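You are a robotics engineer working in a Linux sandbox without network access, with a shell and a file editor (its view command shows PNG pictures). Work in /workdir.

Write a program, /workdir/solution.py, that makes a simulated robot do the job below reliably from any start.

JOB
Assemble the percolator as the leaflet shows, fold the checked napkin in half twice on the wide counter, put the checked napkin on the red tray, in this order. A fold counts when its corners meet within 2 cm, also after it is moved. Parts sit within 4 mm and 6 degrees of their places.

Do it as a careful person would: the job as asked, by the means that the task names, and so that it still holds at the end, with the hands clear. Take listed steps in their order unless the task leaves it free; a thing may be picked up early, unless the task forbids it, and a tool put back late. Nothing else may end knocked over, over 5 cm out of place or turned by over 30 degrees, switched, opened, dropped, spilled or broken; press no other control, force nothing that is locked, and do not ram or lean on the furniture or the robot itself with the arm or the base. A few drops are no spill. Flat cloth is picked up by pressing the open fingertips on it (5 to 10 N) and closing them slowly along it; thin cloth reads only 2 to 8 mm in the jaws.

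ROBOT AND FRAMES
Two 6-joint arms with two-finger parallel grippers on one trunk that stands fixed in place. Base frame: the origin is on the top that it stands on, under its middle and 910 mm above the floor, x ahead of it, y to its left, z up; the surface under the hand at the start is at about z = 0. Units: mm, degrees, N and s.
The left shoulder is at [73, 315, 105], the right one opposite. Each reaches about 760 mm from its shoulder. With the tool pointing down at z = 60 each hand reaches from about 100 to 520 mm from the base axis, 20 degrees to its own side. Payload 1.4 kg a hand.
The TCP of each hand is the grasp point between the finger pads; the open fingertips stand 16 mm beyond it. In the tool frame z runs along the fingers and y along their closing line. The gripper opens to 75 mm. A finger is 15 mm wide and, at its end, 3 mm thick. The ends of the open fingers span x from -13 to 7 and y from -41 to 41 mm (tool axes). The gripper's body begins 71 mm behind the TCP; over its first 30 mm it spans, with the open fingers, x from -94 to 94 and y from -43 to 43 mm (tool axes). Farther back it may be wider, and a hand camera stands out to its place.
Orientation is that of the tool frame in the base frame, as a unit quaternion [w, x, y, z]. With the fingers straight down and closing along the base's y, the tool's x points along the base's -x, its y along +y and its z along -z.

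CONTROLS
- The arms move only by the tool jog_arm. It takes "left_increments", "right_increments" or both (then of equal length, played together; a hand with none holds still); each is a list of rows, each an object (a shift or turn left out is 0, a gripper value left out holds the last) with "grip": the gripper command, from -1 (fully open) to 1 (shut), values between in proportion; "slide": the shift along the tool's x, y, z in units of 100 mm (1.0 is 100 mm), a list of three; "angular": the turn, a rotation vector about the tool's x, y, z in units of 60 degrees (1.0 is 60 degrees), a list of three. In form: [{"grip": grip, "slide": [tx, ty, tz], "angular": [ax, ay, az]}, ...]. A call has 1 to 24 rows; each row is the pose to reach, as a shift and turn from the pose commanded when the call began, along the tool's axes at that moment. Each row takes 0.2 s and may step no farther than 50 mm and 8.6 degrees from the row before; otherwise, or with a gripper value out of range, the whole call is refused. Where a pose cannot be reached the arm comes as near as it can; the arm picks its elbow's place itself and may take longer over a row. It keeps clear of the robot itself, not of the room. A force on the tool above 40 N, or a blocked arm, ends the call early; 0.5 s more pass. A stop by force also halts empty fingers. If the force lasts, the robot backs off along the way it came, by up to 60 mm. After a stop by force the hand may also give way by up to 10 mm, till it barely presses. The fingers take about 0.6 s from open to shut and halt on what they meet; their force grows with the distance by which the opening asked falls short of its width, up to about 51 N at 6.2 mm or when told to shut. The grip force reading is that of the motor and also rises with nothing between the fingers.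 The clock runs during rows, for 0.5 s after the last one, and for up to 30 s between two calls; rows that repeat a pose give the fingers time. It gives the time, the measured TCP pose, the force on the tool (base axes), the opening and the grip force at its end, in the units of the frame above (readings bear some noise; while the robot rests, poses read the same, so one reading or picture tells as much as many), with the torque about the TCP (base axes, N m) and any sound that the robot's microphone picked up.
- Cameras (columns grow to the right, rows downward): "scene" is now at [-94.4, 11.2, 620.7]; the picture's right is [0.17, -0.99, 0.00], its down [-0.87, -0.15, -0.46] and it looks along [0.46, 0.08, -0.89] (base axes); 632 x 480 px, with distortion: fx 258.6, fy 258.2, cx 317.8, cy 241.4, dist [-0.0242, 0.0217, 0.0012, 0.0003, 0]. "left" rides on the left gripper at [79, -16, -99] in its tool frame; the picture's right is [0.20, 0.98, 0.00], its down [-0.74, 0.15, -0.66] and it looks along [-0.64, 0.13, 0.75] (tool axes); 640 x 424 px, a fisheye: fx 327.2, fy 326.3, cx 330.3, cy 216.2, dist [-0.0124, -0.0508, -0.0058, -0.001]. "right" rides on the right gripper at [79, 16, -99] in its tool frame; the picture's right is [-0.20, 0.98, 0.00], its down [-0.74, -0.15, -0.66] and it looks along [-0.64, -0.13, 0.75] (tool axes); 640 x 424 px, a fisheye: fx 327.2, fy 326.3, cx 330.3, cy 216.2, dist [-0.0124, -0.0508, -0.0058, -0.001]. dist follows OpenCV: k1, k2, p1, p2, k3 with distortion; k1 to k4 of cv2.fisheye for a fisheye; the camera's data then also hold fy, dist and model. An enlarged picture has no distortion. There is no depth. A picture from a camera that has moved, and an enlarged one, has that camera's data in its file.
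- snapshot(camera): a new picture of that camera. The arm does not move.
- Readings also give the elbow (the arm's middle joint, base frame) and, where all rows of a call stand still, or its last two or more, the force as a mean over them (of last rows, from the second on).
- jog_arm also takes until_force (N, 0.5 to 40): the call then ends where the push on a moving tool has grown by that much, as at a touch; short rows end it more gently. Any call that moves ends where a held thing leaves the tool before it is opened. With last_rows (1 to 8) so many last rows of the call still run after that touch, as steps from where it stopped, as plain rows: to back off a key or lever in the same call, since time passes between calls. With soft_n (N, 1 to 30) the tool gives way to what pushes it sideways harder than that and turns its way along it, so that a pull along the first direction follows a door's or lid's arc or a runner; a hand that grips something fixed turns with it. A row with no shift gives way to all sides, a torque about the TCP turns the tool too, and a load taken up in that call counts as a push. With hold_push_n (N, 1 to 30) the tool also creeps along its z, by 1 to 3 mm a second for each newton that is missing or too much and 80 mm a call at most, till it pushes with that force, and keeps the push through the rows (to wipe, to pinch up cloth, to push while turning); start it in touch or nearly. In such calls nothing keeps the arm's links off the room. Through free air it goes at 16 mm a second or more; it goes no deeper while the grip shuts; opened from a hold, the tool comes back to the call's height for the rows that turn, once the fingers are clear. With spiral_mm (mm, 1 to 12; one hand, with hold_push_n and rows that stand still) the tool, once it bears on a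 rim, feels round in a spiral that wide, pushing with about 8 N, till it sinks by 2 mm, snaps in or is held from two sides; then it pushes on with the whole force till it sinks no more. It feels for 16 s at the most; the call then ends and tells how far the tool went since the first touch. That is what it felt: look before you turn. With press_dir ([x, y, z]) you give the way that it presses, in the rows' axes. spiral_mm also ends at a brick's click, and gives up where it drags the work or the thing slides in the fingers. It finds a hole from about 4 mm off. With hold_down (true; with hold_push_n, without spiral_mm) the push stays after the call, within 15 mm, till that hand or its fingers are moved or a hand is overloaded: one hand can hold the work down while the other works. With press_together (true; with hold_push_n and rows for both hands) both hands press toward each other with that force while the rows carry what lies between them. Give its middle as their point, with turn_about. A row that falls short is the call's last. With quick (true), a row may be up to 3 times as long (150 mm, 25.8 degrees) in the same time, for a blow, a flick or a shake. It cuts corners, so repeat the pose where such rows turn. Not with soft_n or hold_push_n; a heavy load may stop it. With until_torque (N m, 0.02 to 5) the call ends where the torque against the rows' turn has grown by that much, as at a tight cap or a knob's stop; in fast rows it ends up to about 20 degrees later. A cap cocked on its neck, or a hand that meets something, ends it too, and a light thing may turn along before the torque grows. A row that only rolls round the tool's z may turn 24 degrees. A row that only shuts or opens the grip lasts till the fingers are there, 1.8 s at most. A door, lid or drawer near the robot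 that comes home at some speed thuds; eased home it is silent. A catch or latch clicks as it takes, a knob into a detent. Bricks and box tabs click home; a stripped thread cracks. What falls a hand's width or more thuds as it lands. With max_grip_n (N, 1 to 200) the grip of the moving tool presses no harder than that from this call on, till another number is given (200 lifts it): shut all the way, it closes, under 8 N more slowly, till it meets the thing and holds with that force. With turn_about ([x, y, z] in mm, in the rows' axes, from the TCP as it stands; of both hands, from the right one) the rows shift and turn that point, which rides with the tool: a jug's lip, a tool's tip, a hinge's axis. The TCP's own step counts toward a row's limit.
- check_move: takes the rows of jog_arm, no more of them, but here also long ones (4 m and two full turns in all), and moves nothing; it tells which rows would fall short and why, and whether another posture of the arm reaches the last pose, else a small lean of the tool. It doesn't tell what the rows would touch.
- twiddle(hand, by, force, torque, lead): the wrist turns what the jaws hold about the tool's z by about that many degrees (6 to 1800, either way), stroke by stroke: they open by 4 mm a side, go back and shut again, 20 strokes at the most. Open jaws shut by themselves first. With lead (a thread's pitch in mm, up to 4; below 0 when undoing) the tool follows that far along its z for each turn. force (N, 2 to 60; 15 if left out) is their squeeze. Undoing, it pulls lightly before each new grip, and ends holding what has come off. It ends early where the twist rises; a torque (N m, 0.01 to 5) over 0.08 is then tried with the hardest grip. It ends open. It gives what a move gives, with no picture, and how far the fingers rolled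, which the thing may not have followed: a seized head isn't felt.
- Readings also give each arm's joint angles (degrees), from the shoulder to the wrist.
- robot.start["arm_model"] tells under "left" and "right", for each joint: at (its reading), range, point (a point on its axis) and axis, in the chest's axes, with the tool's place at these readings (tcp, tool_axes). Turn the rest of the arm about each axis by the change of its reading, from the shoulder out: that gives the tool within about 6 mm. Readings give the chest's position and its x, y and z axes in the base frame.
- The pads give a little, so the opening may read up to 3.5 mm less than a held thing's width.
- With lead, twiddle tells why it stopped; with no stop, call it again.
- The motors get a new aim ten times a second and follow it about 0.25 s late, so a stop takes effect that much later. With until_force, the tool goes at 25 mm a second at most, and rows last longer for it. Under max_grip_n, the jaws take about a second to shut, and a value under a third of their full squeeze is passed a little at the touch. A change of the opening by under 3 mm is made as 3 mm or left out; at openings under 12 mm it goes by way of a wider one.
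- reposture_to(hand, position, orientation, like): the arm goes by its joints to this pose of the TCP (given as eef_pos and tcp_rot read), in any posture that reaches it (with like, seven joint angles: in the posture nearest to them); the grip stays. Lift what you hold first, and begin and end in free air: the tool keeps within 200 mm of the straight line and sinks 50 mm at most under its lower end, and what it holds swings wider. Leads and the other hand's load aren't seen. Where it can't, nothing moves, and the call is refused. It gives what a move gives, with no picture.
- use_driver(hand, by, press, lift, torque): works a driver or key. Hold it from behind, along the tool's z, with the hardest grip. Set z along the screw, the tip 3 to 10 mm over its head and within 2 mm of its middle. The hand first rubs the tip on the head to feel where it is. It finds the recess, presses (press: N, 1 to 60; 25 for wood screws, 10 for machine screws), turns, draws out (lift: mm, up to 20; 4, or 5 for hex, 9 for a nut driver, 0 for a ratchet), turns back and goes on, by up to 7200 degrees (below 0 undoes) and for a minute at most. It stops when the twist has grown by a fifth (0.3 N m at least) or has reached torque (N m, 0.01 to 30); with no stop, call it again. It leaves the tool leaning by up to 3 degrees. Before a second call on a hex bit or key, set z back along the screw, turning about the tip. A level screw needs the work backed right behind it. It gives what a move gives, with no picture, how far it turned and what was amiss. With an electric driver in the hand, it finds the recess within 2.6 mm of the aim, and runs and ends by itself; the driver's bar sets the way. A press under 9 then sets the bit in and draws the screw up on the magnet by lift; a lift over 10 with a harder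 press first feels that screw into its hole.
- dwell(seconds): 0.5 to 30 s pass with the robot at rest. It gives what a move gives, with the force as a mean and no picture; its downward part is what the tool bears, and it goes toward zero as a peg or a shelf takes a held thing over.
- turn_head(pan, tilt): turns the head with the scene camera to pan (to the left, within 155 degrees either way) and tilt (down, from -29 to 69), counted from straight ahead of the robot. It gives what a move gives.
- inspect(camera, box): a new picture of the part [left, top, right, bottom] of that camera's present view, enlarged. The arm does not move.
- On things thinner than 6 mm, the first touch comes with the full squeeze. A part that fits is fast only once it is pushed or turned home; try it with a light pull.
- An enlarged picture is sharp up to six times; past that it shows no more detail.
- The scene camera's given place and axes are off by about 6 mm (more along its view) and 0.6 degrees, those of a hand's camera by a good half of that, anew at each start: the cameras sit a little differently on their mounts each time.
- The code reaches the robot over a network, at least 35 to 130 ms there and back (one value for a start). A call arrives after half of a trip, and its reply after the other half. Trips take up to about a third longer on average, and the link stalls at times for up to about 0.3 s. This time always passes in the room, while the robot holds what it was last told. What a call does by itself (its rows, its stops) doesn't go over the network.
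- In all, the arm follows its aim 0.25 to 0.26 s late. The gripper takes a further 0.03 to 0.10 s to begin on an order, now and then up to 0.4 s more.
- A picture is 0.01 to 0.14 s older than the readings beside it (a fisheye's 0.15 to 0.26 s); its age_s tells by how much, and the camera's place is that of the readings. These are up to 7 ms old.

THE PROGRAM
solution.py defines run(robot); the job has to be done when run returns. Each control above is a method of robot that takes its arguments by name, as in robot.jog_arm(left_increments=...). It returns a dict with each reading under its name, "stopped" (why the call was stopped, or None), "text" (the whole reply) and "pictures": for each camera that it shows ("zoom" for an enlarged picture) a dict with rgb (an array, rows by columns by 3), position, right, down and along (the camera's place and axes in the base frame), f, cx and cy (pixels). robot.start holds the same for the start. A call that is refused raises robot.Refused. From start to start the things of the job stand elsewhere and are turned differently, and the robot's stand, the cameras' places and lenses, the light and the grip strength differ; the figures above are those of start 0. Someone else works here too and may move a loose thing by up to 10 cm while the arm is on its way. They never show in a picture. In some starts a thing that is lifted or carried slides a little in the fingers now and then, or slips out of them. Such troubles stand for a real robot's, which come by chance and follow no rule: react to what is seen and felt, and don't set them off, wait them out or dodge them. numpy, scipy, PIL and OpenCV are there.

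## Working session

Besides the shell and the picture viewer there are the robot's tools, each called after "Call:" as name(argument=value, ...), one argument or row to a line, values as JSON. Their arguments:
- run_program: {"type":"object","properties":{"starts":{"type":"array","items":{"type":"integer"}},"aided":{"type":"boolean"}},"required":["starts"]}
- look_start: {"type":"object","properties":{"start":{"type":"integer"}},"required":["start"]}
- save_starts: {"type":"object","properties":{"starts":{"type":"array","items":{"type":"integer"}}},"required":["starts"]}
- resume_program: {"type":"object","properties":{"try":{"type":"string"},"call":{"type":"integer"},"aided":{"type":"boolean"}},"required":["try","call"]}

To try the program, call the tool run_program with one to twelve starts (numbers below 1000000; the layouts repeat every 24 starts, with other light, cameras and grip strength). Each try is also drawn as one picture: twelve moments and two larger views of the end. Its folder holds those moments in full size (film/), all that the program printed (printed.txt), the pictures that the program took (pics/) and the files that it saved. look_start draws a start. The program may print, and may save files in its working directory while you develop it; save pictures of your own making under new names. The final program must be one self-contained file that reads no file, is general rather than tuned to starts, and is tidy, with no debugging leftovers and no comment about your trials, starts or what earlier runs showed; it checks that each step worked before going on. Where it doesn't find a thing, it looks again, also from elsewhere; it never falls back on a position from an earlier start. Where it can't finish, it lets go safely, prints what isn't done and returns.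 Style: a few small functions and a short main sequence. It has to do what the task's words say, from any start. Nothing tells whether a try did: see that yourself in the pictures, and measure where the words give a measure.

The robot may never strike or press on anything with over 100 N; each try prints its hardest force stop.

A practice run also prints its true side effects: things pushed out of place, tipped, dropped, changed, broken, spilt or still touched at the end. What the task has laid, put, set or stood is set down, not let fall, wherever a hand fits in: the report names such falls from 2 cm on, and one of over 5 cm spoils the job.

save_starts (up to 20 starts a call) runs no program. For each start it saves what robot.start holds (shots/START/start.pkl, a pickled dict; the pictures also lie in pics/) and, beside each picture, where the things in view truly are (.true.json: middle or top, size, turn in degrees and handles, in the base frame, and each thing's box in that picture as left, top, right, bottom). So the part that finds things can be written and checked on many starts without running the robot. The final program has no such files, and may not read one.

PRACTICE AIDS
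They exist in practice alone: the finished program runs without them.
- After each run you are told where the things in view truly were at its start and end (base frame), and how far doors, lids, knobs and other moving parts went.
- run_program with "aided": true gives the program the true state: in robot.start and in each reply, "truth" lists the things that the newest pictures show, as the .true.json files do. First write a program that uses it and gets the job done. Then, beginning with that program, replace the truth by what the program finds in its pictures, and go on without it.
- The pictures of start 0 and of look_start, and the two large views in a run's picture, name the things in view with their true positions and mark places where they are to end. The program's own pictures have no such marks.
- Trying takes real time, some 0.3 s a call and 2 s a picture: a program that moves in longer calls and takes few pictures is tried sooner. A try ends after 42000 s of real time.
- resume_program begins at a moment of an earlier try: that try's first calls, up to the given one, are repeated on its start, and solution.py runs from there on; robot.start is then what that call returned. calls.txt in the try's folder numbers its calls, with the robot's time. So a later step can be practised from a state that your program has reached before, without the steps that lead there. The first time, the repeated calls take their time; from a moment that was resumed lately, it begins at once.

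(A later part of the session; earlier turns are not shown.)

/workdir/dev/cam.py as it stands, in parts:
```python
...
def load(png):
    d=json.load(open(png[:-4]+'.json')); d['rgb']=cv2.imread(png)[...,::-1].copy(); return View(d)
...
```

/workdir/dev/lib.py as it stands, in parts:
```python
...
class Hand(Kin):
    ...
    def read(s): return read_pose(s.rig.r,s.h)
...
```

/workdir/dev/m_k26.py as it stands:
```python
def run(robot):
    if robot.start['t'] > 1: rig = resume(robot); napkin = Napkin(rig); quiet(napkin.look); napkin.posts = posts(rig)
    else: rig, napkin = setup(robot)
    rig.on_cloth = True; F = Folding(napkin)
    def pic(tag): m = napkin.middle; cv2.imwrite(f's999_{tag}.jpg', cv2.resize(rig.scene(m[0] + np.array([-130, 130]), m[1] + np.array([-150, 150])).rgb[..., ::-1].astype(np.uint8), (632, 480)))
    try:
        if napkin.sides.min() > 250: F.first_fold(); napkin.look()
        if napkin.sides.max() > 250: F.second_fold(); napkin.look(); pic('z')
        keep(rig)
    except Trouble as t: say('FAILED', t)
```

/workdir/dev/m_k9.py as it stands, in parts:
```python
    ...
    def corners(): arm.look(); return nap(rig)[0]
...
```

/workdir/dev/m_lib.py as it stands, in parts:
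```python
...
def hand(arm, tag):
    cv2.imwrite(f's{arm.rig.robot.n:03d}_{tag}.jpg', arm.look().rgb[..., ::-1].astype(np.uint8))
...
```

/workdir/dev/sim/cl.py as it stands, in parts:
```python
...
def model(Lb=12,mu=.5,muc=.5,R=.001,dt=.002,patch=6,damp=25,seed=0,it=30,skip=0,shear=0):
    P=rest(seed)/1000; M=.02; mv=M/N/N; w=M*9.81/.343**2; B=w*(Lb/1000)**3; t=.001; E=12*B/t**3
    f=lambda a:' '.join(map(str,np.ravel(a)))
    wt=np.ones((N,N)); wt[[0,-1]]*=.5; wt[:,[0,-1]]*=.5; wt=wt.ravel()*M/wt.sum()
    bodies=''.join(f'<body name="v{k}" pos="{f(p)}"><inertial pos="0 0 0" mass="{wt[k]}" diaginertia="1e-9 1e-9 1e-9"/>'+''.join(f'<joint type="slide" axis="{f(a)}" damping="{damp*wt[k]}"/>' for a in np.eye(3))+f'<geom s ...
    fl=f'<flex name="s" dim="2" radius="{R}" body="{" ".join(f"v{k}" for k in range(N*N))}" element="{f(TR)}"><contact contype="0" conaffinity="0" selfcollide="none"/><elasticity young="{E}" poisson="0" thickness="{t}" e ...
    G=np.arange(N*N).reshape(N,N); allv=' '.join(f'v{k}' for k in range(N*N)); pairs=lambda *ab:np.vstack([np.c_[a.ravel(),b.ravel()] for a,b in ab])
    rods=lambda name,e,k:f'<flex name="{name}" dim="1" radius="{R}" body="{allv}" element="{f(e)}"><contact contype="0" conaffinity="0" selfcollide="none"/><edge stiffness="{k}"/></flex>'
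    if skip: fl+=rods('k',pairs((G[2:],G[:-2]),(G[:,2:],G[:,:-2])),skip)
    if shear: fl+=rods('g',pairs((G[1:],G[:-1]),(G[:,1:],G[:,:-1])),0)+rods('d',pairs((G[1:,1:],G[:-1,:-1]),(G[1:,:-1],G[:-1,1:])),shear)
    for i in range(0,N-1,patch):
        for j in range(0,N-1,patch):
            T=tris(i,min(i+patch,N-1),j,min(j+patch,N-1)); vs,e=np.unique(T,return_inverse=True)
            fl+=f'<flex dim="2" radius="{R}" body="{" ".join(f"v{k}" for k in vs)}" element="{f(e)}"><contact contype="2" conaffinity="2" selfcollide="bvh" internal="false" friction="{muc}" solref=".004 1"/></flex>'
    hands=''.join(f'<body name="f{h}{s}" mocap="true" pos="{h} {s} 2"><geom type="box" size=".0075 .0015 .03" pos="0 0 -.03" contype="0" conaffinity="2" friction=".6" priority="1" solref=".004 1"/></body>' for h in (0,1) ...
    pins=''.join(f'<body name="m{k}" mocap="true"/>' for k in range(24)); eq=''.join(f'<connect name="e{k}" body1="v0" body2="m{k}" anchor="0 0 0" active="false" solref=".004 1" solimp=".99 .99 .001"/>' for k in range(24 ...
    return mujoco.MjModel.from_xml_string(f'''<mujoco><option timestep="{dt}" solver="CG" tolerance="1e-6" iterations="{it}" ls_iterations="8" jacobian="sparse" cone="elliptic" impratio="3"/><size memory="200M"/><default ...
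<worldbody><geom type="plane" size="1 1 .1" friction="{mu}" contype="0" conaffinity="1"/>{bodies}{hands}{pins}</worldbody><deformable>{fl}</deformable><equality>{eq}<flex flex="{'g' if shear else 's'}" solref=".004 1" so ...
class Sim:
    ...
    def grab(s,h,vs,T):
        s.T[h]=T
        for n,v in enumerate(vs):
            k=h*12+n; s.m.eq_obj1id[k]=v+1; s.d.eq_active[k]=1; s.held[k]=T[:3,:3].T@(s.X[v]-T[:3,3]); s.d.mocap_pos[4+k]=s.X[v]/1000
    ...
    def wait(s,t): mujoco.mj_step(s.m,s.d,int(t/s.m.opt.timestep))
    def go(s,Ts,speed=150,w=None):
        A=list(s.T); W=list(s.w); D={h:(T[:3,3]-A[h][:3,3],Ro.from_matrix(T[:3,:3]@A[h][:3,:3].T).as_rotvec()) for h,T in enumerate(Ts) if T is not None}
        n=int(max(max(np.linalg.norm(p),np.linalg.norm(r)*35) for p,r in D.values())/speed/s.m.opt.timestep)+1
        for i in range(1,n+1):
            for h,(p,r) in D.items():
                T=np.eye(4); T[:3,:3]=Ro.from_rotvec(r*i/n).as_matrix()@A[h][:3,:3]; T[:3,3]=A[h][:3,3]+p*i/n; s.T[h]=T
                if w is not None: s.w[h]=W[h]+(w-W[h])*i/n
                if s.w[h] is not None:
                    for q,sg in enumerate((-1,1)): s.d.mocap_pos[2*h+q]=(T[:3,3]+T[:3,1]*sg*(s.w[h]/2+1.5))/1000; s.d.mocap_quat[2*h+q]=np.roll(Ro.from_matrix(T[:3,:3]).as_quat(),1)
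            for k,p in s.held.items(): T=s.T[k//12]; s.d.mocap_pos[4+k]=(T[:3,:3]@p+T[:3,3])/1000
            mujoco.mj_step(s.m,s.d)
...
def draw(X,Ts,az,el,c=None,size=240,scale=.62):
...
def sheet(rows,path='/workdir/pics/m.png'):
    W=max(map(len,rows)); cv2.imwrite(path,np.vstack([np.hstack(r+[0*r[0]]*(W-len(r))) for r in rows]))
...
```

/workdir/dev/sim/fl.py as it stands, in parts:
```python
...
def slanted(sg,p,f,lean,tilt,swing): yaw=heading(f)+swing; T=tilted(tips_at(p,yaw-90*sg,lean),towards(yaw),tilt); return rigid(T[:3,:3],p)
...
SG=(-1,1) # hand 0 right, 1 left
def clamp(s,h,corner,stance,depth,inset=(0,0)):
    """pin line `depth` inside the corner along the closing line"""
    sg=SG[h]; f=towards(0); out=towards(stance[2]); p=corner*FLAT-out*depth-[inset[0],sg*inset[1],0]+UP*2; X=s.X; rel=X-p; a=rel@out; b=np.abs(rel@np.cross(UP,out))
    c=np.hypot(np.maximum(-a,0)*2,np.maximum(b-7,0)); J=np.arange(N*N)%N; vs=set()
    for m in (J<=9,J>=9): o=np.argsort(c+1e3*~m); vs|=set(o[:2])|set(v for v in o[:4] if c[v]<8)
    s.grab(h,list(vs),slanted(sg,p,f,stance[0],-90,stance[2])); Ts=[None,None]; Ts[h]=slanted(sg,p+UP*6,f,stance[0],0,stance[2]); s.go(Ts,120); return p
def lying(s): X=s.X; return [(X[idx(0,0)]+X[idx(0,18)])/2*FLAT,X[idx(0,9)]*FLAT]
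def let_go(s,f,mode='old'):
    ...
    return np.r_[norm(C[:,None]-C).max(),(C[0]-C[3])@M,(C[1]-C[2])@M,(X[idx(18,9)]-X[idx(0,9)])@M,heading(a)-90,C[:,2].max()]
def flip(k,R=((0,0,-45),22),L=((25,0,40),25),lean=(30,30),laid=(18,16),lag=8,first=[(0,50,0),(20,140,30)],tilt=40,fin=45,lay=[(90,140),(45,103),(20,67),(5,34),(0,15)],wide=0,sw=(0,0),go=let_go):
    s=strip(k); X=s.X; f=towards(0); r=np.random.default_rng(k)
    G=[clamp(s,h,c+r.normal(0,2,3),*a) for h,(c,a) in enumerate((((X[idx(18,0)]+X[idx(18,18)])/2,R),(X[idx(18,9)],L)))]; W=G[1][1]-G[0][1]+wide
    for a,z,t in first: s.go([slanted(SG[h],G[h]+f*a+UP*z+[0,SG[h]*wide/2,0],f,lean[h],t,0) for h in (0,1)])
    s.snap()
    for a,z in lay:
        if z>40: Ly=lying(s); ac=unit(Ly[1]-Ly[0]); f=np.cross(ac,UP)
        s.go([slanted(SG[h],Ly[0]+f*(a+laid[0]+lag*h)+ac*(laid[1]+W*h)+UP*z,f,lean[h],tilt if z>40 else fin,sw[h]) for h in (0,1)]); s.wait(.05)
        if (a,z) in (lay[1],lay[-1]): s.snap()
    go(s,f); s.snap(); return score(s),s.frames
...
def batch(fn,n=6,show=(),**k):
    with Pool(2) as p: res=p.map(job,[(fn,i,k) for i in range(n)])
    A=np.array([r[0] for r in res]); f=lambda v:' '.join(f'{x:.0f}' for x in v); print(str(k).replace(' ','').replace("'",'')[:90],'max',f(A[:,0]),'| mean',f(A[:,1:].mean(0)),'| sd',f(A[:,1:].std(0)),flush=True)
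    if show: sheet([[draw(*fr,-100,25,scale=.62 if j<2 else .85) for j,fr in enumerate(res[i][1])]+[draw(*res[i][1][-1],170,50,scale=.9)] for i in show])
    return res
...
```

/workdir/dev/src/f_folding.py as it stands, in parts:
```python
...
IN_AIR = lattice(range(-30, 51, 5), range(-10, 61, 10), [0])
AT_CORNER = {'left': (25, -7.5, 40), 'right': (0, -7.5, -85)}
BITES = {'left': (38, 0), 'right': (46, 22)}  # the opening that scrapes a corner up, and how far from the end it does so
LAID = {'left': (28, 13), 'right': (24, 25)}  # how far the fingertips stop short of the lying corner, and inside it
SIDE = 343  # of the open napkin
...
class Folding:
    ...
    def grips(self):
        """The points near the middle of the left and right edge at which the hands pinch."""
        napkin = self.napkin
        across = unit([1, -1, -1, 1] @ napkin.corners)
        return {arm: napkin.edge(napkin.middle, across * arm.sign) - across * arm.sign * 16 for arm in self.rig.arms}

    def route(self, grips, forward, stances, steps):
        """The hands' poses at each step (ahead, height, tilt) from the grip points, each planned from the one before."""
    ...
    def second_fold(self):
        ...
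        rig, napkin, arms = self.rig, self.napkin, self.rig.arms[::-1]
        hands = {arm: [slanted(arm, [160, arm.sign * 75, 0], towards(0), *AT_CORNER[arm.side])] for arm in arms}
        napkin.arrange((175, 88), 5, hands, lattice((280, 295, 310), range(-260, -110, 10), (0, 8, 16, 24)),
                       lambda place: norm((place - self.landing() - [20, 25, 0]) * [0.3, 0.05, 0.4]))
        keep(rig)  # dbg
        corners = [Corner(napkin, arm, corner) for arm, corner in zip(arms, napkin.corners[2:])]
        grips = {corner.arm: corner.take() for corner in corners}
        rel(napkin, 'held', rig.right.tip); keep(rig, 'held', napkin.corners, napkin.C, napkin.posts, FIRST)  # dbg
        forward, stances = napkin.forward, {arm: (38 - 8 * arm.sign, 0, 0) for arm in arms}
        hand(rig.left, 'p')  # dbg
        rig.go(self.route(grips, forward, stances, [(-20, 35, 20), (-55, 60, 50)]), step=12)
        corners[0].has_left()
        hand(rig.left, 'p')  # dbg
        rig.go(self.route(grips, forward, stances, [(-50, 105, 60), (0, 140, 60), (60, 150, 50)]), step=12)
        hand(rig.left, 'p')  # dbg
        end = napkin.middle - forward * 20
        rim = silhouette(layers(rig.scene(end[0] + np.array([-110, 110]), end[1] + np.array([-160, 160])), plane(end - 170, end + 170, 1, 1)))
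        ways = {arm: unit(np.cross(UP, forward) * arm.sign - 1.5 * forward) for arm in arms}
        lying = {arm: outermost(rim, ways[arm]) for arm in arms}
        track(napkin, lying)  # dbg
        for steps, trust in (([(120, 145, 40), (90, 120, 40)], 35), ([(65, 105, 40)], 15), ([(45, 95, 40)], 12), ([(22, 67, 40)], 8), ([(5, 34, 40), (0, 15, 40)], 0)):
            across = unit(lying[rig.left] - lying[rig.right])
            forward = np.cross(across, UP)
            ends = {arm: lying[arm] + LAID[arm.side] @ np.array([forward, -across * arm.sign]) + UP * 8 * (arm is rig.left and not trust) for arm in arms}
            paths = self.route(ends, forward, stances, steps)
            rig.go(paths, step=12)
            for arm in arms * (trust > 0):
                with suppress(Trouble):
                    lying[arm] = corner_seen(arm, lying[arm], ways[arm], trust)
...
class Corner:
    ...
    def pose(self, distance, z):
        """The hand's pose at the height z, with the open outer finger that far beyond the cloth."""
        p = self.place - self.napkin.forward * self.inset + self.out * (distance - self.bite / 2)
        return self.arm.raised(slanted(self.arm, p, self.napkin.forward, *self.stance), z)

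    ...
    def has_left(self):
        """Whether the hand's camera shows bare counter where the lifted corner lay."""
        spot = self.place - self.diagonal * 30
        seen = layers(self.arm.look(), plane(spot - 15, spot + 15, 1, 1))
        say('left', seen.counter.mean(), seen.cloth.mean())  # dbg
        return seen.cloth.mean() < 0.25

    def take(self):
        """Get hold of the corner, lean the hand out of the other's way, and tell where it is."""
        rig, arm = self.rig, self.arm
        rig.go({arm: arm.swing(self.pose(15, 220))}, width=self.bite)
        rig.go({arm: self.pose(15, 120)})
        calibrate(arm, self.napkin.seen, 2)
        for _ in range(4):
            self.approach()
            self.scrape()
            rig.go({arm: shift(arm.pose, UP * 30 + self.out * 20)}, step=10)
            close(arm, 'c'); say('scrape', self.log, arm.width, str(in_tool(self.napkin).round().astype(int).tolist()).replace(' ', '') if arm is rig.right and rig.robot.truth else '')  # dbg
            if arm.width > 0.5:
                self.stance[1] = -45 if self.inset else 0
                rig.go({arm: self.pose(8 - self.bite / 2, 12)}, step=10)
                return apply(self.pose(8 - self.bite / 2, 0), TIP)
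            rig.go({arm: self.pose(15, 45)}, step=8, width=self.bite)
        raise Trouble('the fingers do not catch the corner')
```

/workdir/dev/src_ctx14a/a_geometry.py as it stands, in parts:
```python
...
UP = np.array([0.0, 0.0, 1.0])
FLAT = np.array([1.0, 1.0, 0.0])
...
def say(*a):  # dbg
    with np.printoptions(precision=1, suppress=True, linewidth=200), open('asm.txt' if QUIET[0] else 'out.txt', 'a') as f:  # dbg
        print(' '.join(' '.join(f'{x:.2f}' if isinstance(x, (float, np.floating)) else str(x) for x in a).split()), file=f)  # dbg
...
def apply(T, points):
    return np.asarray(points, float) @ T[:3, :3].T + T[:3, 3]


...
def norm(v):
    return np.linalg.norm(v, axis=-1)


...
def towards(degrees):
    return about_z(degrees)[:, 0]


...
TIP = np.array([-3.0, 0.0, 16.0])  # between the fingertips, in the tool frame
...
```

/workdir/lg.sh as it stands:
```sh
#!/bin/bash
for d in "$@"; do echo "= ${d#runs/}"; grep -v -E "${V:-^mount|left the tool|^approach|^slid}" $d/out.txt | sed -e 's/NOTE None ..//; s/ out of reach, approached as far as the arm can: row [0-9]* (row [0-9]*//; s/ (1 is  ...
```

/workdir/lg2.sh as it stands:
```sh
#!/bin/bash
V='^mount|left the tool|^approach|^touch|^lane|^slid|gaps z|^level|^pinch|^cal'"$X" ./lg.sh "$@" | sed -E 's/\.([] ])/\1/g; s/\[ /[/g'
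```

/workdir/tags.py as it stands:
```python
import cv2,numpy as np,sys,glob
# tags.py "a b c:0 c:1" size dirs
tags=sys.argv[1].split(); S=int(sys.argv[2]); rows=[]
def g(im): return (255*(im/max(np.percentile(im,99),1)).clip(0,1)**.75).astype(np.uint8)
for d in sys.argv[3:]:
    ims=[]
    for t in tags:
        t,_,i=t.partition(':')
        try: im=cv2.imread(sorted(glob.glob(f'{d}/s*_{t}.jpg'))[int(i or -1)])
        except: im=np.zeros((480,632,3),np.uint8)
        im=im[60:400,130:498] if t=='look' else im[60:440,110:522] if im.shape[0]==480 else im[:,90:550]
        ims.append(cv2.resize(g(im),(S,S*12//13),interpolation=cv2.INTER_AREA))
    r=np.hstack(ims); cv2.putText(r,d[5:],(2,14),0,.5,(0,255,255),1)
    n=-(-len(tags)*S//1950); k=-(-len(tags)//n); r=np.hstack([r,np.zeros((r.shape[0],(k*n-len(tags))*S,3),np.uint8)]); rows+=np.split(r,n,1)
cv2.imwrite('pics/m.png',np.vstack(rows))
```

View /workdir/pics/m.png

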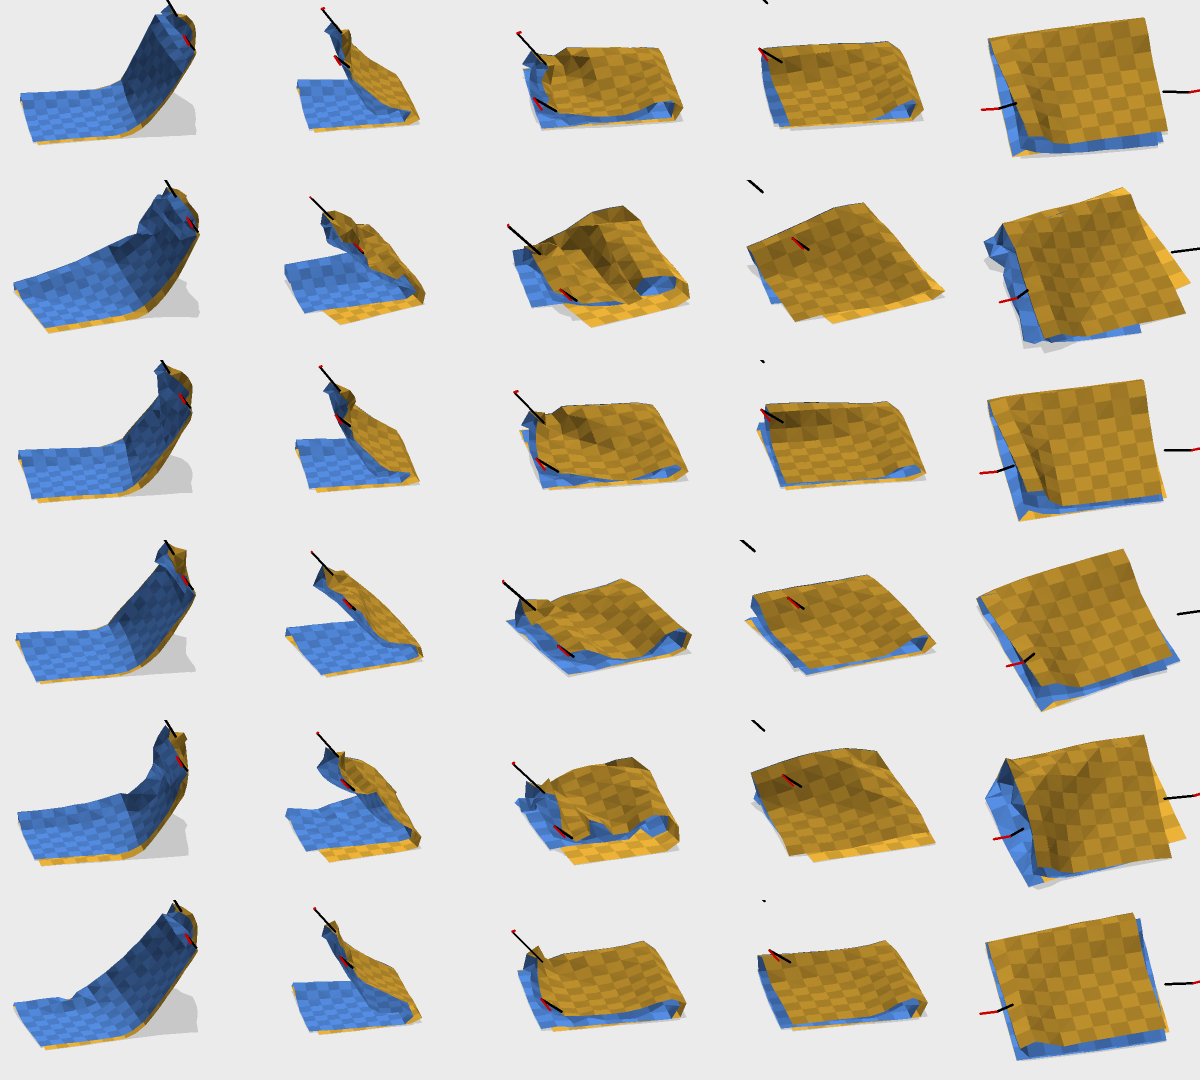

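```bash
cd /workdir/dev/sim && python3 - <<'E'
import re
s=open('fl.py').read()
s=re.sub(r'MODELS=.*\n',"MODELS=[dict(Lb=a,skip=b,shear=c,mu=d,muc=e,damp=14,it=20) for a,b,c,d,e in ((22,.07,8,.25,.35),(10,.09,8,.3,.4),(18,.08,4,.3,.35),(26,.06,10,.3,.4),(8,.07,3,.25,.3),(16,.1,6,.2,.3))]\n",s)
a=s.index('def clamp('); b=s.index('def lying(')
s=s[:a]+'''def clamp(s,h,corner,stance,depth,inset=(0,0)):
    """pin line `depth` inside the corner along the closing line; only the outermost vertices in the jaws are tied"""
    sg=SG[h]; f=towards(0); out=towards(stance[2]); e=corner*FLAT-[inset[0],sg*inset[1],0]+UP*2; p=e-out*depth; X=s.X; J=np.arange(N*N)%N
    vs={int(np.argmin(norm(X-e)+1e3*~m)) for m in (J<=9,J>=9)}; s.grab(h,list(vs),slanted(sg,p,f,stance[0]*0,-90,stance[2]))
    Ts=[None,None]; Ts[h]=slanted(sg,p+UP*7,f,stance[0],0,stance[2]); s.go(Ts,150); s.w[h]=40; s.go(Ts,w=4.5,t=.25); return p
'''+s[b:]
s=s.replace("R=((0,0,-45),22),L=((25,0,40),25)","R=((0,0,-45),12),L=((25,0,40),15)").replace("laid=(18,16),lag=8","laid=(12,10),lag=4")
open('fl.py','w').write(s)
s=open('cl.py').read()
s=s.replace("speed=150,w=None):","speed=150,w=None,t=0):").replace("/speed/s.m.opt.timestep)+1","/speed/s.m.opt.timestep+t/.002)+1")
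open('cl.py','w').write(s)
E
time python3 -c "
from fl import *
rows=[]
for k in (dict(),dict(R=((0,0,0),12,(0,19)),laid=(14,19)),dict(R=((0,0,-85),12,(19,0)),laid=(24,12),lag=-8)):
    res=batch(flip,**k); rows.append([draw(*r[1][-1],-150,35,scale=.9) for r in res])
sheet(rows)
"
```

```text
{} max 93 490 13 483 30 107 | mean -10 19 3 -0 -4 5 -50 4 | sd 98 174 99 174 98 174 86 2
{R:((0,0,0),12,(0,19)),laid:(14,19)} max 487 490 29 483 33 47 | mean -43 57 -40 50 -46 44 -76 4 | sd 117 201 119 202 116 202 82 3
{R:((0,0,-85),12,(19,0)),laid:(24,12),lag:-8} max 487 490 27 483 36 43 | mean -49 62 -40 50 -46 48 -76 4 | sd 115 199 119 203 116 201 82 3
real	2m2.388s
user	3m45.834s
sys	0m0.180s
```

```bash
cd /workdir/dev/sim && sed -i 's/wt\[\[0,-1\]\]\*=.5; wt\[:,\[0,-1\]\]\*=.5;//' cl.py && sed -i 's/it=20/it=30/; s/(26,.06,10,/(26,.06,7,/; s/(22,.07,8,/(22,.07,6,/; s/(10,.09,8,/(10,.09,6,/' fl.py && time python3 -c "
from fl import *
rows=[]
for k in (dict(),dict(R=((0,0,0),12,(0,19)),laid=(14,19)),dict(R=((0,0,-85),12,(19,0)),laid=(24,12),lag=-8)):
    res=batch(flip,**k); rows.append([draw(*r[1][-1],-150,35,scale=.9) for r in res])
sheet(rows)
"
```

```text
{} max 22 27 16 18 32 29 | mean -1 13 5 1 8 -8 1 6 | sd 9 8 4 8 7 7 4 0
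{R:((0,0,0),12,(0,19)),laid:(14,19)} max 43 45 17 19 30 41 | mean 15 -4 12 -7 7 -21 -4 5 | sd 7 4 6 7 4 5 6 1
{R:((0,0,-85),12,(19,0)),laid:(24,12),lag:-8} max 29 37 22 22 37 37 | mean -0 14 10 -1 10 -7 -2 6 | sd 7 10 6 5 2 7 4 0
real	1m59.961s
user	3m54.188s
sys	0m0.171s
```

View /workdir/pics/m.png

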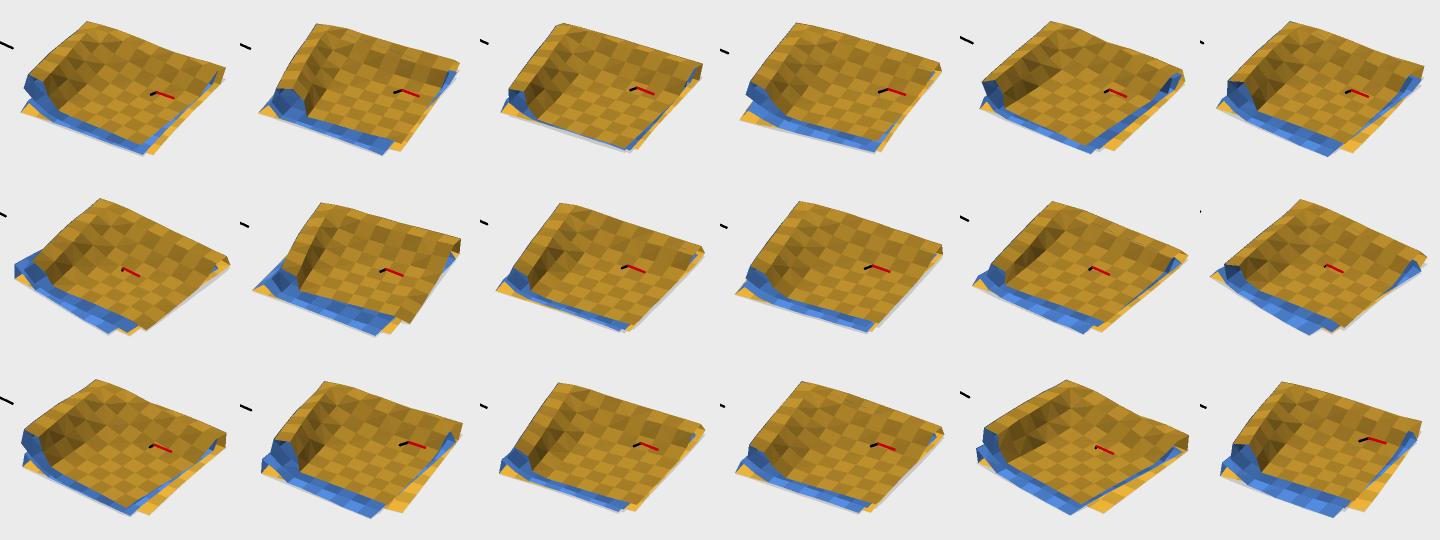

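```bash
cd /workdir/dev/sim && sed -i 's/muc=e,/muc=e+.5,/' fl.py && sed -i 's/impratio="3"/impratio="10"/' cl.py && time python3 -c "
from fl import *
rows=[]
for k in (dict(),dict(R=((0,0,0),12,(0,19)),laid=(6,22),lag=10),dict(R=((0,0,-85),12,(19,0)),laid=(20,10),lag=-6)):
    res=batch(flip,**k); rows.append([draw(*r[1][-1],-150,35,scale=.9) for r in res])
sheet(rows)
"; grep -hE '^(held|down|look.*gaps( [0-9]+){6})' ../../runs/{100,103,104,105,106}_*/out.txt | grep -A2 '^held' | cut -c1-120
```

```text
{} max 38 20 16 108 18 23 | mean 17 -7 5 -1 12 -22 5 18 | sd 15 28 5 17 11 13 8 27
{R:((0,0,0),12,(0,19)),laid:(6,22),lag:10} max 82 25 90 111 37 146 | mean 21 -25 -2 6 -8 -37 12 42 | sd 29 19 31 28 6 25 35 41
{R:((0,0,-85),12,(19,0)),laid:(20,10),lag:-6} max 26 123 14 113 21 57 | mean 28 -10 6 -6 17 -29 12 14 | sd 31 35 11 27 28 41 32 20
held [[25,20,25],[28,12,27],[339,2,0],[344,5,1]] [25 22 22] # 157
down [[178,6,19],[179,-1,19],[188,-10,0],[193,-9,1]] [174 4 16] # 166
look [ 369. -174.] 2 [172. 170.] gaps 11 15 14 5 4 2 [[5,-7],[1,0],[-4,3],[-2,4]] z 28 # 170
held [[28,20,26],[32,9,26],[339,-4,0],[347,2,1]] [27 17 24] # 146
down [[193,35,16],[193,22,15],[181,11,0],[190,14,1]] [187 30 16] # 155
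look [ 332. -130.] 15 [176. 167.] gaps 24 15 5 9 30 20 [[-8,3],[14,-7],[6,-3],[-12,6]] z 21 # 159
held [[25,19,23],[28,10,16],[339,3,0],[348,3,1]] [25 21 22] # 157
down [[189,9,16],[185,0,11],[211,-5,0],[219,-4,1]] [188 8 16] # 166
look [ 350. -222.] -7 [180. 167.] gaps 18 25 4 8 18 25 [[8,1],[-5,-3],[-13,-1],[10,3]] z 27 # 170
held [[39,23,28],[39,22,19],[336,-8,0],[345,-7,0]] [34 37 21] # 205
down [[182,1,22],[176,0,15],[171,-16,0],[180,-17,1]] [174 8 15] # 219
look [ 351. -214.] 8 [164. 165.] gaps 16 7 10 9 18 12 [[-6,-2],[10,0],[1,0],[-4,1]] z 37 # 223
--
held [[41,35,18],[46,19,37],[340,-3,0],[347,0,1]] [39 38 22] # 195
down [[189,42,10],[199,22,22],[190,14,-1],[195,17,1]] [187 41 19] # 209
look [ 315. -167.] 7 [174. 173.] gaps 16 8 9 7 22 15 [[-3,3],[10,-4],[4,-1],[-11,2]] z 23 # 213
--
held [[26,20,23],[29,14,22],[343,-7,0],[351,0,0]] [27 25 21] # 248
down [[191,15,12],[192,8,13],[193,-10,0],[202,-4,1]] [191 16 14] # 262
look [ 347. -241.] 5 [172. 169.] gaps 19 10 6 10 23 14 [[-4,4],[10,-8],[1,-4],[-7,8]] z 26 # 266
--
held [[42,24,25],[47,10,35],[336,-2,0],[344,-1,1]] [35 34 21] # 211
down [[191,11,14],[198,-2,25],[188,-8,-1],[196,-9,0]] [184 14 16] # 225
look [ 310. -263.] 13 [182. 166.] gaps 35 28 14 8 45 38 [[-12,7],[22,-2],[14,-3],[-24,-2]] z 27 # 229
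--
held [[32,23,22],[29,35,35],[345,0,0],[340,11,1]] [26 48 22] # 262
down [[187,-2,21],[194,14,25],[201,-7,0],[195,3,1]] [183 13 13] # 276
look [ 339. -218.] 25 [137. 191.] gaps 42 48 31 12 12 21 [[9,-29],[-6,11],[2,19],[-5,-1]] z 31 # 280
--
held [[26,20,27],[28,13,29],[336,1,0],[342,3,1]] [26 26 22] # 289
down [[183,9,21],[181,1,23],[179,-13,0],[186,-12,1]] [178 9 16] # 303
look [ 320. -146.] 14 [144. 165.] gaps 33 31 17 6 40 40 [[-3,15],[1,-17],[-5,-16],[7,18]] z 35 # 307
--
held [[7,14,0],[53,-42,34],[335,-64,0],[366,-61,0]] [26 20 20] # 204
held [[26,21,25],[29,9,25],[341,-5,0],[353,3,0]] [26 25 21] # 265
held [[27,16,25],[-7,49,46],[330,13,0],[316,16,1]] [28 19 21] # 195
held [[25,21,21],[28,12,20],[342,-9,0],[351,-4,1]] [25 18 21] # 51
down [[157,71,8],[155,61,9],[154,23,0],[164,22,2]] [154 68 16] # 76
look [ 349. -169.] 25 [182. 166.] gaps 33 31 4 9 36 33 [[5,14],[0,-18],[-8,-14],[3,18]] z 28 # 80
held [[26,13,27],[28,6,28],[337,3,0],[342,5,1]] [26 18 21] # 51
down [[159,28,19],[157,21,20],[162,0,0],[168,1,1]] [153 28 14] # 76
look [ 336. -150.] 26 [145. 164.] gaps 67 71 29 5 42 45 [[41,7],[-24,-9],[-29,-6],[13,8]] z 26 # 80
real	2m50.456s
user	5m19.012s
sys	0m0.178s
```

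```bash
cd /workdir
sed -i 's/muc=e+.5,/muc=e+.1,/' dev/sim/fl.py; ls runs/115_start113/film; tail -4 runs/115_start113/calls.txt | cut -c1-700; python3 -c "
import cv2,glob,numpy as np
fs=sorted(glob.glob('runs/115_start113/film/*'))[-3:]; cv2.imwrite('pics/m.png',np.hstack([cv2.resize(cv2.imread(f),(640,480)) for f in fs]))"
```

```text
00_177s.png
01_188s.png
02_188s.png
03_199s.png
04_210s.png
05_210s.png
06_222s.png
07_222s.png
08_237s.png
09_251s.png
10_251s.png
11_263s.png
208 261.0 s jog_arm
209 261.7 s jog_arm
210 262.5 s jog_arm
211 263.4 s jog_arm
```

View /workdir/pics/m.png

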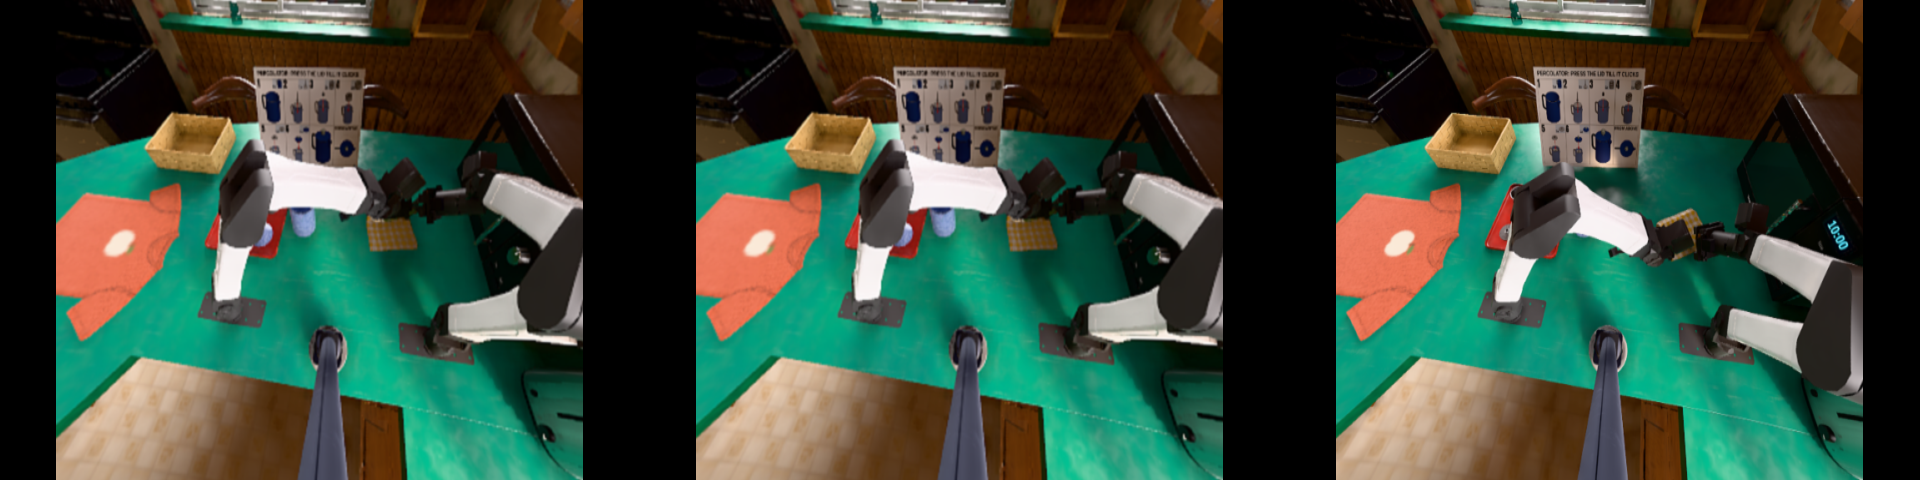

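```bash
cd /workdir && ls runs/115_start113/pics | tail -6; cat dev/off.py | head -30; python3 - <<'E'
import json,glob,numpy as np
for s in ('left','right'):
    j=json.load(open(sorted(glob.glob(f'runs/115_start113/pics/*{s}.json'))[-1])); print({k:np.round(v,2).tolist() for k,v in j.items() if k in('position','right','down','along')})
E
diff <(sed -n '/def second_fold/,$p' dev/src_ctx14a/f_folding.py) /dev/null | cut -c3- | grep -v '# dbg' | sed -n 1,32p; grep -E '^(AT_CORNER|BITE|LAID)' dev/src_ctx14a/f_folding.py
```

```text
237_right.json
237_right.png
239_left.json
239_left.png
240_right.json
240_right.png
import sys,pickle,types,importlib.util; sys.path.insert(0,'/workdir/dev')
import numpy as np
from layouts import layout
spec=importlib.util.spec_from_file_location('S','/workdir/solution.py'); S=importlib.util.module_from_spec(spec); spec.loader.exec_module(S)
def rig(s): return S.Rig(types.SimpleNamespace(start=pickle.load(open(f'/workdir/shots/{s}/start.pkl','rb'))))
def posts(l):
    pot=l['pot']; h=S.towards(l['handle'])
    return [(pot,44,118),(pot,10,150),(pot+65*h,15,110),(pot-50*h,10,118),(S.MAST,30,600),(np.array([330,l['door']+65-5000,0]),5000,300)]
{'position': [242.2, -35.1, 65.4], 'right': [0.75, 0.4, 0.53], 'down': [-0.42, -0.33, 0.85], 'along': [0.51, -0.86, -0.09]}
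{'position': [316.8, -375.0, 37.7], 'right': [-0.86, -0.02, -0.52], 'down': [-0.51, 0.17, 0.84], 'along': [0.07, 0.99, -0.15]}
112d0
    def second_fold(self):
        """Turn the doubled napkin lengthwise, take its far corners, draw it out a little, and lay them on the near ones."""
        rig, napkin, arms = self.rig, self.napkin, self.rig.arms[::-1]
        hands = {arm: [slanted(arm, [160, arm.sign * 75, 0], towards(0), *AT_CORNER[arm.side])] for arm in arms}
        napkin.arrange((175, 88), 5, hands, lattice((280, 295, 310), range(-260, -110, 10), (0, 8, 16, 24)),
                       lambda place: norm((place - self.landing() - [20, 25, 0]) * [0.3, 0.05, 0.4]))
        grips = {arm: Corner(napkin, arm, corner).take() for arm, corner in zip(arms, napkin.corners[2:])}
        forward, stances = napkin.forward, dict.fromkeys(arms, (30, 0, 0))
        rig.go(self.route(grips, forward, stances, [(0, 60, 20), (25, 105, 30), (60, 150, 40)]), step=12)
        end = napkin.middle - forward * 20
        rim = silhouette(layers(rig.scene(end[0] + np.array([-110, 110]), end[1] + np.array([-160, 160])), plane(end - 170, end + 170, 1, 1)))
        ways = {arm: unit(np.cross(UP, forward) * arm.sign - 1.5 * forward) for arm in arms}
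        lying = {arm: outermost(rim, ways[arm]) for arm in arms}
        for steps, trust in (([(120, 145, 30), (90, 120, 30)], 30), ([(65, 105, 30)], 15), ([(45, 95, 30)], 12), ([(22, 67, 40)], 8), ([(5, 34, 40), (0, 15, 40)], 0)):
            across = unit(lying[rig.left] - lying[rig.right])
            forward = np.cross(across, UP)
            ends = {arm: lying[arm] + LAID[arm.side] @ np.array([forward, -across * arm.sign]) + UP * 8 * (arm is rig.left and not trust) for arm in arms}
            paths = self.route(ends, forward, stances, steps)
            rig.go(paths, step=12)
            for arm in arms * (trust > 0):
                with suppress(Trouble):
                    lying[arm] = corner_seen(arm, lying[arm], ways[arm], trust)
        rig.settle({arm: path[-1] for arm, path in paths.items()}, 2.5)
        self.let_go(forward, stances)


class Corner:
    """A far corner of the doubled napkin, and the hand that takes it."""

    def __init__(self, napkin, arm, place):
        self.rig, self.napkin, self.arm, self.place = napkin.rig, napkin, arm, place
AT_CORNER = {'left': (25, -7.5, 40), 'right': (0, -7.5, -35)}
BITE = 38  # the opening with which a corner is scraped up
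LAID = {'left': (28, 13), 'right': (28, 13)}  # how far the fingertips stop short of the lying corner, and inside it
```

```bash
cd /workdir && cp -r dev/src dev/src_ctx15a && python3 - <<'E'
p='dev/src/f_folding.py'; s=open(p).read()
def rep(a,b):
    global s
    assert s.count(a)==1,a; s=s.replace(a,b)
rep("'right': (0, -7.5, -85)}","'right': (0, -7.5, 0)}")
rep("'right': (46, 22)}  # the opening that scrapes a corner up, and how far from the end it does so","'right': (48, 17)}  # the opening that scrapes a corner up, and how far from the side it does so")
rep("LAID = {'left': (28, 13), 'right': (24, 25)}  # how far the fingertips stop","LAID = (16, 14)  # how far the right fingertips stop")
a=s.index("        forward, stances = napkin.forward, {arm: (38"); b=s.index("        end = napkin.middle - forward * 20")
s=s[:a]+'''        forward, stances = napkin.forward, dict.fromkeys(arms, (30, 0, 0))
        span = (grips[rig.left] - grips[rig.right]) @ np.cross(UP, forward)
        say('span', span)  # dbg
        rig.go(self.route(grips, forward, stances, [(-25, 40, 10), (-35, 75, 30)]), step=12)
        corners[0].has_left()
        hand(rig.left, 'p'); hand(rig.right, 'p')  # dbg
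        rig.go(self.route(grips, forward, stances, [(-10, 120, 40), (38, 150, 40)]), step=12)
'''+s[b:]
rep("(([(120, 145, 40), (90, 120, 40)], 35), ([(65, 105, 40)], 15), ([(45, 95, 40)], 12), ([(22, 67, 40)], 8), ([(5, 34, 40), (0, 15, 40)], 0))","(([(135, 152, 30), (85, 135, 30)], 35), ([(58, 116, 30)], 15), ([(38, 95, 30)], 12), ([(19, 65, 40)], 8), ([(5, 34, 40), (0, 15, 40)], 0))")
rep("ends = {arm: lying[arm] + LAID[arm.side] @ np.array([forward, -across * arm.sign]) + UP * 8 * (arm is rig.left and not trust) for arm in arms}",
    "end = lying[rig.right] + LAID @ np.array([forward, across])\n            ends = {rig.right: end, rig.left: end + across * span + UP * 8 * (not trust)}")
rep("self.place - self.napkin.forward * self.inset +","self.place + np.cross(UP, self.out) * self.inset +")
rep('''                self.stance[1] = -45 if self.inset else 0
                rig.go({arm: self.pose(8 - self.bite / 2, 12)}, step=10)
                return apply(self.pose(8 - self.bite / 2, 0), TIP)''','''                self.stance[:2] = 40 - 12 * (arm is rig.left), 0
                rig.go({arm: self.pose(self.bite / 2 - 15, 20)}, step=10)
                return apply(self.pose(self.bite / 2 - 6, 0), TIP)''')
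open(p,'w').write(s)
E
python3 dev/build.py dev/m_k26.py
```

```text
1571 lines
```

Call:
resume_program(
  try="103_start113",
  call=122,
  aided=true,
)

```text
start 113: the program ran to its end; ended at 268 s after 91 calls; force stops 0; side effects: none; picture: runs/116_start113/film.png
truly, at the start (base frame, mm): percolator middle [354.0, 130.0, 58.0], turned -171.0 degrees; pump stem middle [406.0, 272.0, 56.0], turned -91.0 degrees; coil spring middle [351.0, 337.0, 12.0], turned -91.0 degrees; coffee strainer middle [414.0, 398.0, 22.0], turned -91.0 degrees; spreader disc middle [282.0, 400.0, 10.0], turned -91.0 degrees; percolator lid middle [288.0, 276.0, 24.0], turned -91.0 degrees; checked napkin middle [415.0, -180.0, 0.0], its own corners [[209.0, -39.0, 1.0], [275.0, -375.0, 1.0], [612.0, -316.0, 1.0], [545.0, 21.0, 1.0]], 100% lying open; wide counter top [400.0, 70.0, 0.0], turned -90.0 degrees; red tray top [347.0, 333.0, 4.0], turned -91.0 degrees; red tray middle [347.0, 333.0, 6.0], turned -91.0 degrees; microwave door middle [481.0, -493.0, 144.0], turned to 0.0 degrees (shut 0.0, open 100.0); microwave time dial middle [236.0, -468.0, 149.0], turned to 0.0 degrees (shut 0.0, open 330.0); microwave stop button middle [258.0, -477.0, 47.0], slid to -0.0 (shut 0.0, open 2.0); microwave start button middle [214.0, -477.0, 47.0], slid to -0.0 (shut 0.0, open 2.0); percolator leaflet middle [708.0, 161.0, 133.0], turned -84.0 degrees; microwave turntable middle [472.0, -663.0, 49.0], turned to 0.0 degrees (shut 0.0, open 90.0)
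truly, at the end (base frame, mm): percolator middle [354.0, 130.0, 58.0], turned -171.0 degrees; pump stem middle [406.0, 272.0, 56.0], turned -91.0 degrees; coil spring middle [351.0, 337.0, 12.0], turned -91.0 degrees; coffee strainer middle [414.0, 398.0, 22.0], turned -91.0 degrees; spreader disc middle [282.0, 400.0, 10.0], turned -91.0 degrees; percolator lid middle [288.0, 276.0, 24.0], turned -91.0 degrees; checked napkin middle [324.0, -155.0, 7.0], its own corners [[382.0, -162.0, 32.0], [273.0, -250.0, 1.0], [279.0, -260.0, 1.0], [321.0, -191.0, 27.0]], 23% lying open; wide counter top [400.0, 70.0, 0.0], turned -90.0 degrees; red tray top [347.0, 333.0, 4.0], turned -91.0 degrees; microwave time dial middle [236.0, -468.0, 149.0], turned to 0.0 degrees (shut 0.0, open 330.0); microwave door middle [481.0, -493.0, 144.0], turned to 0.0 degrees (shut 0.0, open 100.0); microwave stop button middle [258.0, -477.0, 47.0], slid to -0.0 (shut 0.0, open 2.0); microwave start button middle [214.0, -477.0, 47.0], slid to -0.0 (shut 0.0, open 2.0); red tray middle [347.0, 333.0, 6.0], turned -91.0 degrees; glass dish middle [425.0, -678.0, 296.0], turned 180.0 degrees
truly, parts that move: microwave door turns from 0 (shut) to 100 (open) degrees: 0 at the start, 0 to 0 on the way, 0 at the end; microwave time dial turns from 0 (shut) to 330 (open) degrees: 0 at the start, 0 to 0 on the way, 0 at the end; microwave stop button slides from 0 (shut) to 2 (open) mm: -0 at the start, -0 to -0 on the way, -0 at the end; microwave start button slides from 0 (shut) to 2 (open) mm: -0 at the start, -0 to -0 on the way, -0 at the end; microwave turntable turns from 0 (shut) to 90 (open) degrees: 0 at the start, 0 to 0 on the way, 0 at the end
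```

```bash
cd /workdir; X='|^arr' ./lg2.sh runs/116*; python3 tags.py "a:0 b:0 c:0 p:0 p:1 L:0 L:3 L:5 R:1 R:3 R:5 z" 300 runs/116*
```

```text
= 116_start113
scrape [-2, 8, -2, 22] 1.80 [[0,0,18],[-3,0,2]]
scrape [-3, 3, -6, 35] 1.80
held [[14,19,16],[15,10,30],[326,-7,0],[322,-18,1]] [13 18 19] # 52
span 153.45
left 0.57 0.43
trk 153 hand [-49,-56,103] corner [-8,4] w 163 14
trk 133 hand [-57,-84,111] corner [-3,8] w 162 17
trk 117 hand [-76,-97,90] corner [-2,9] w 161 18
trk 94 hand [-78,-104,60] corner [-2,10] w 159 18
trk 65 hand [-83,-101,26] corner [-2,16] w 154 19
trk 18 hand [-86,-79,-19] corner [-2,16] w 154 19
down [[66,95,34],[177,22,18],[186,5,0],[181,-5,3]] [166 29 17] # 86
look [332 -164] 12 [153 170] gaps 143 146 68 12 80 85 [[78,39],[-47,-25],[-43,-36],[12,23]] z 41 # 90
```

View /workdir/pics/m.png

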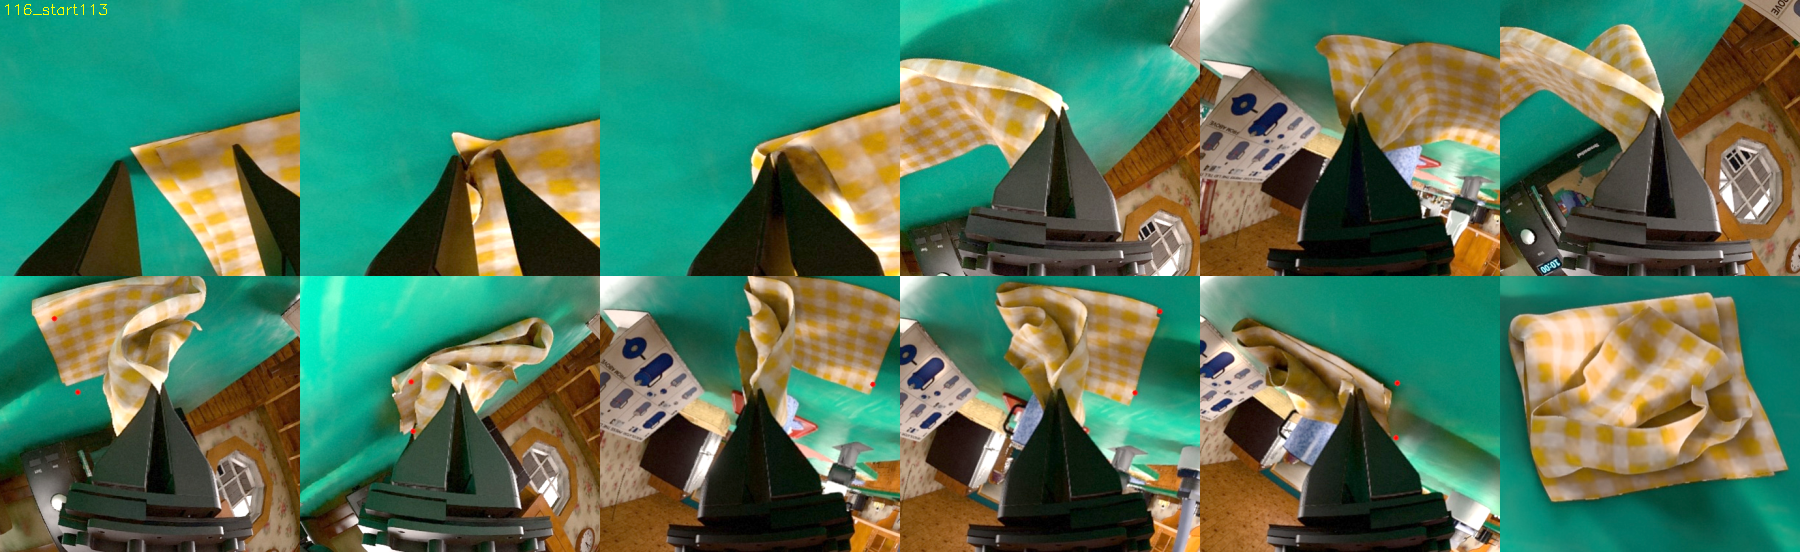

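```bash
cd /workdir && cut -c1-200 runs/116_start113/out.txt | head -12
```

```text
arr 284 -156 7 18 > 295 -160 0 22
touch right 2.83
scrape [-2, 8, -2, 22] 1.80 [[0,0,18],[-3,0,2]]
cal l [-6. 7. 8. -3. 0. 1.] 0.06 0.99
touch left -0.47
scrape [-3, 3, -6, 35] 1.80
held [[14,19,16],[15,10,30],[326,-7,0],[322,-18,1]] [13 18 19] # 52
span 153.45
left 0.57 0.43
trk 153 hand [-49,-56,103] corner [-8,4] w 163 14
trk 133 hand [-57,-84,111] corner [-3,8] w 162 17
trk 117 hand [-76,-97,90] corner [-2,9] w 161 18
```

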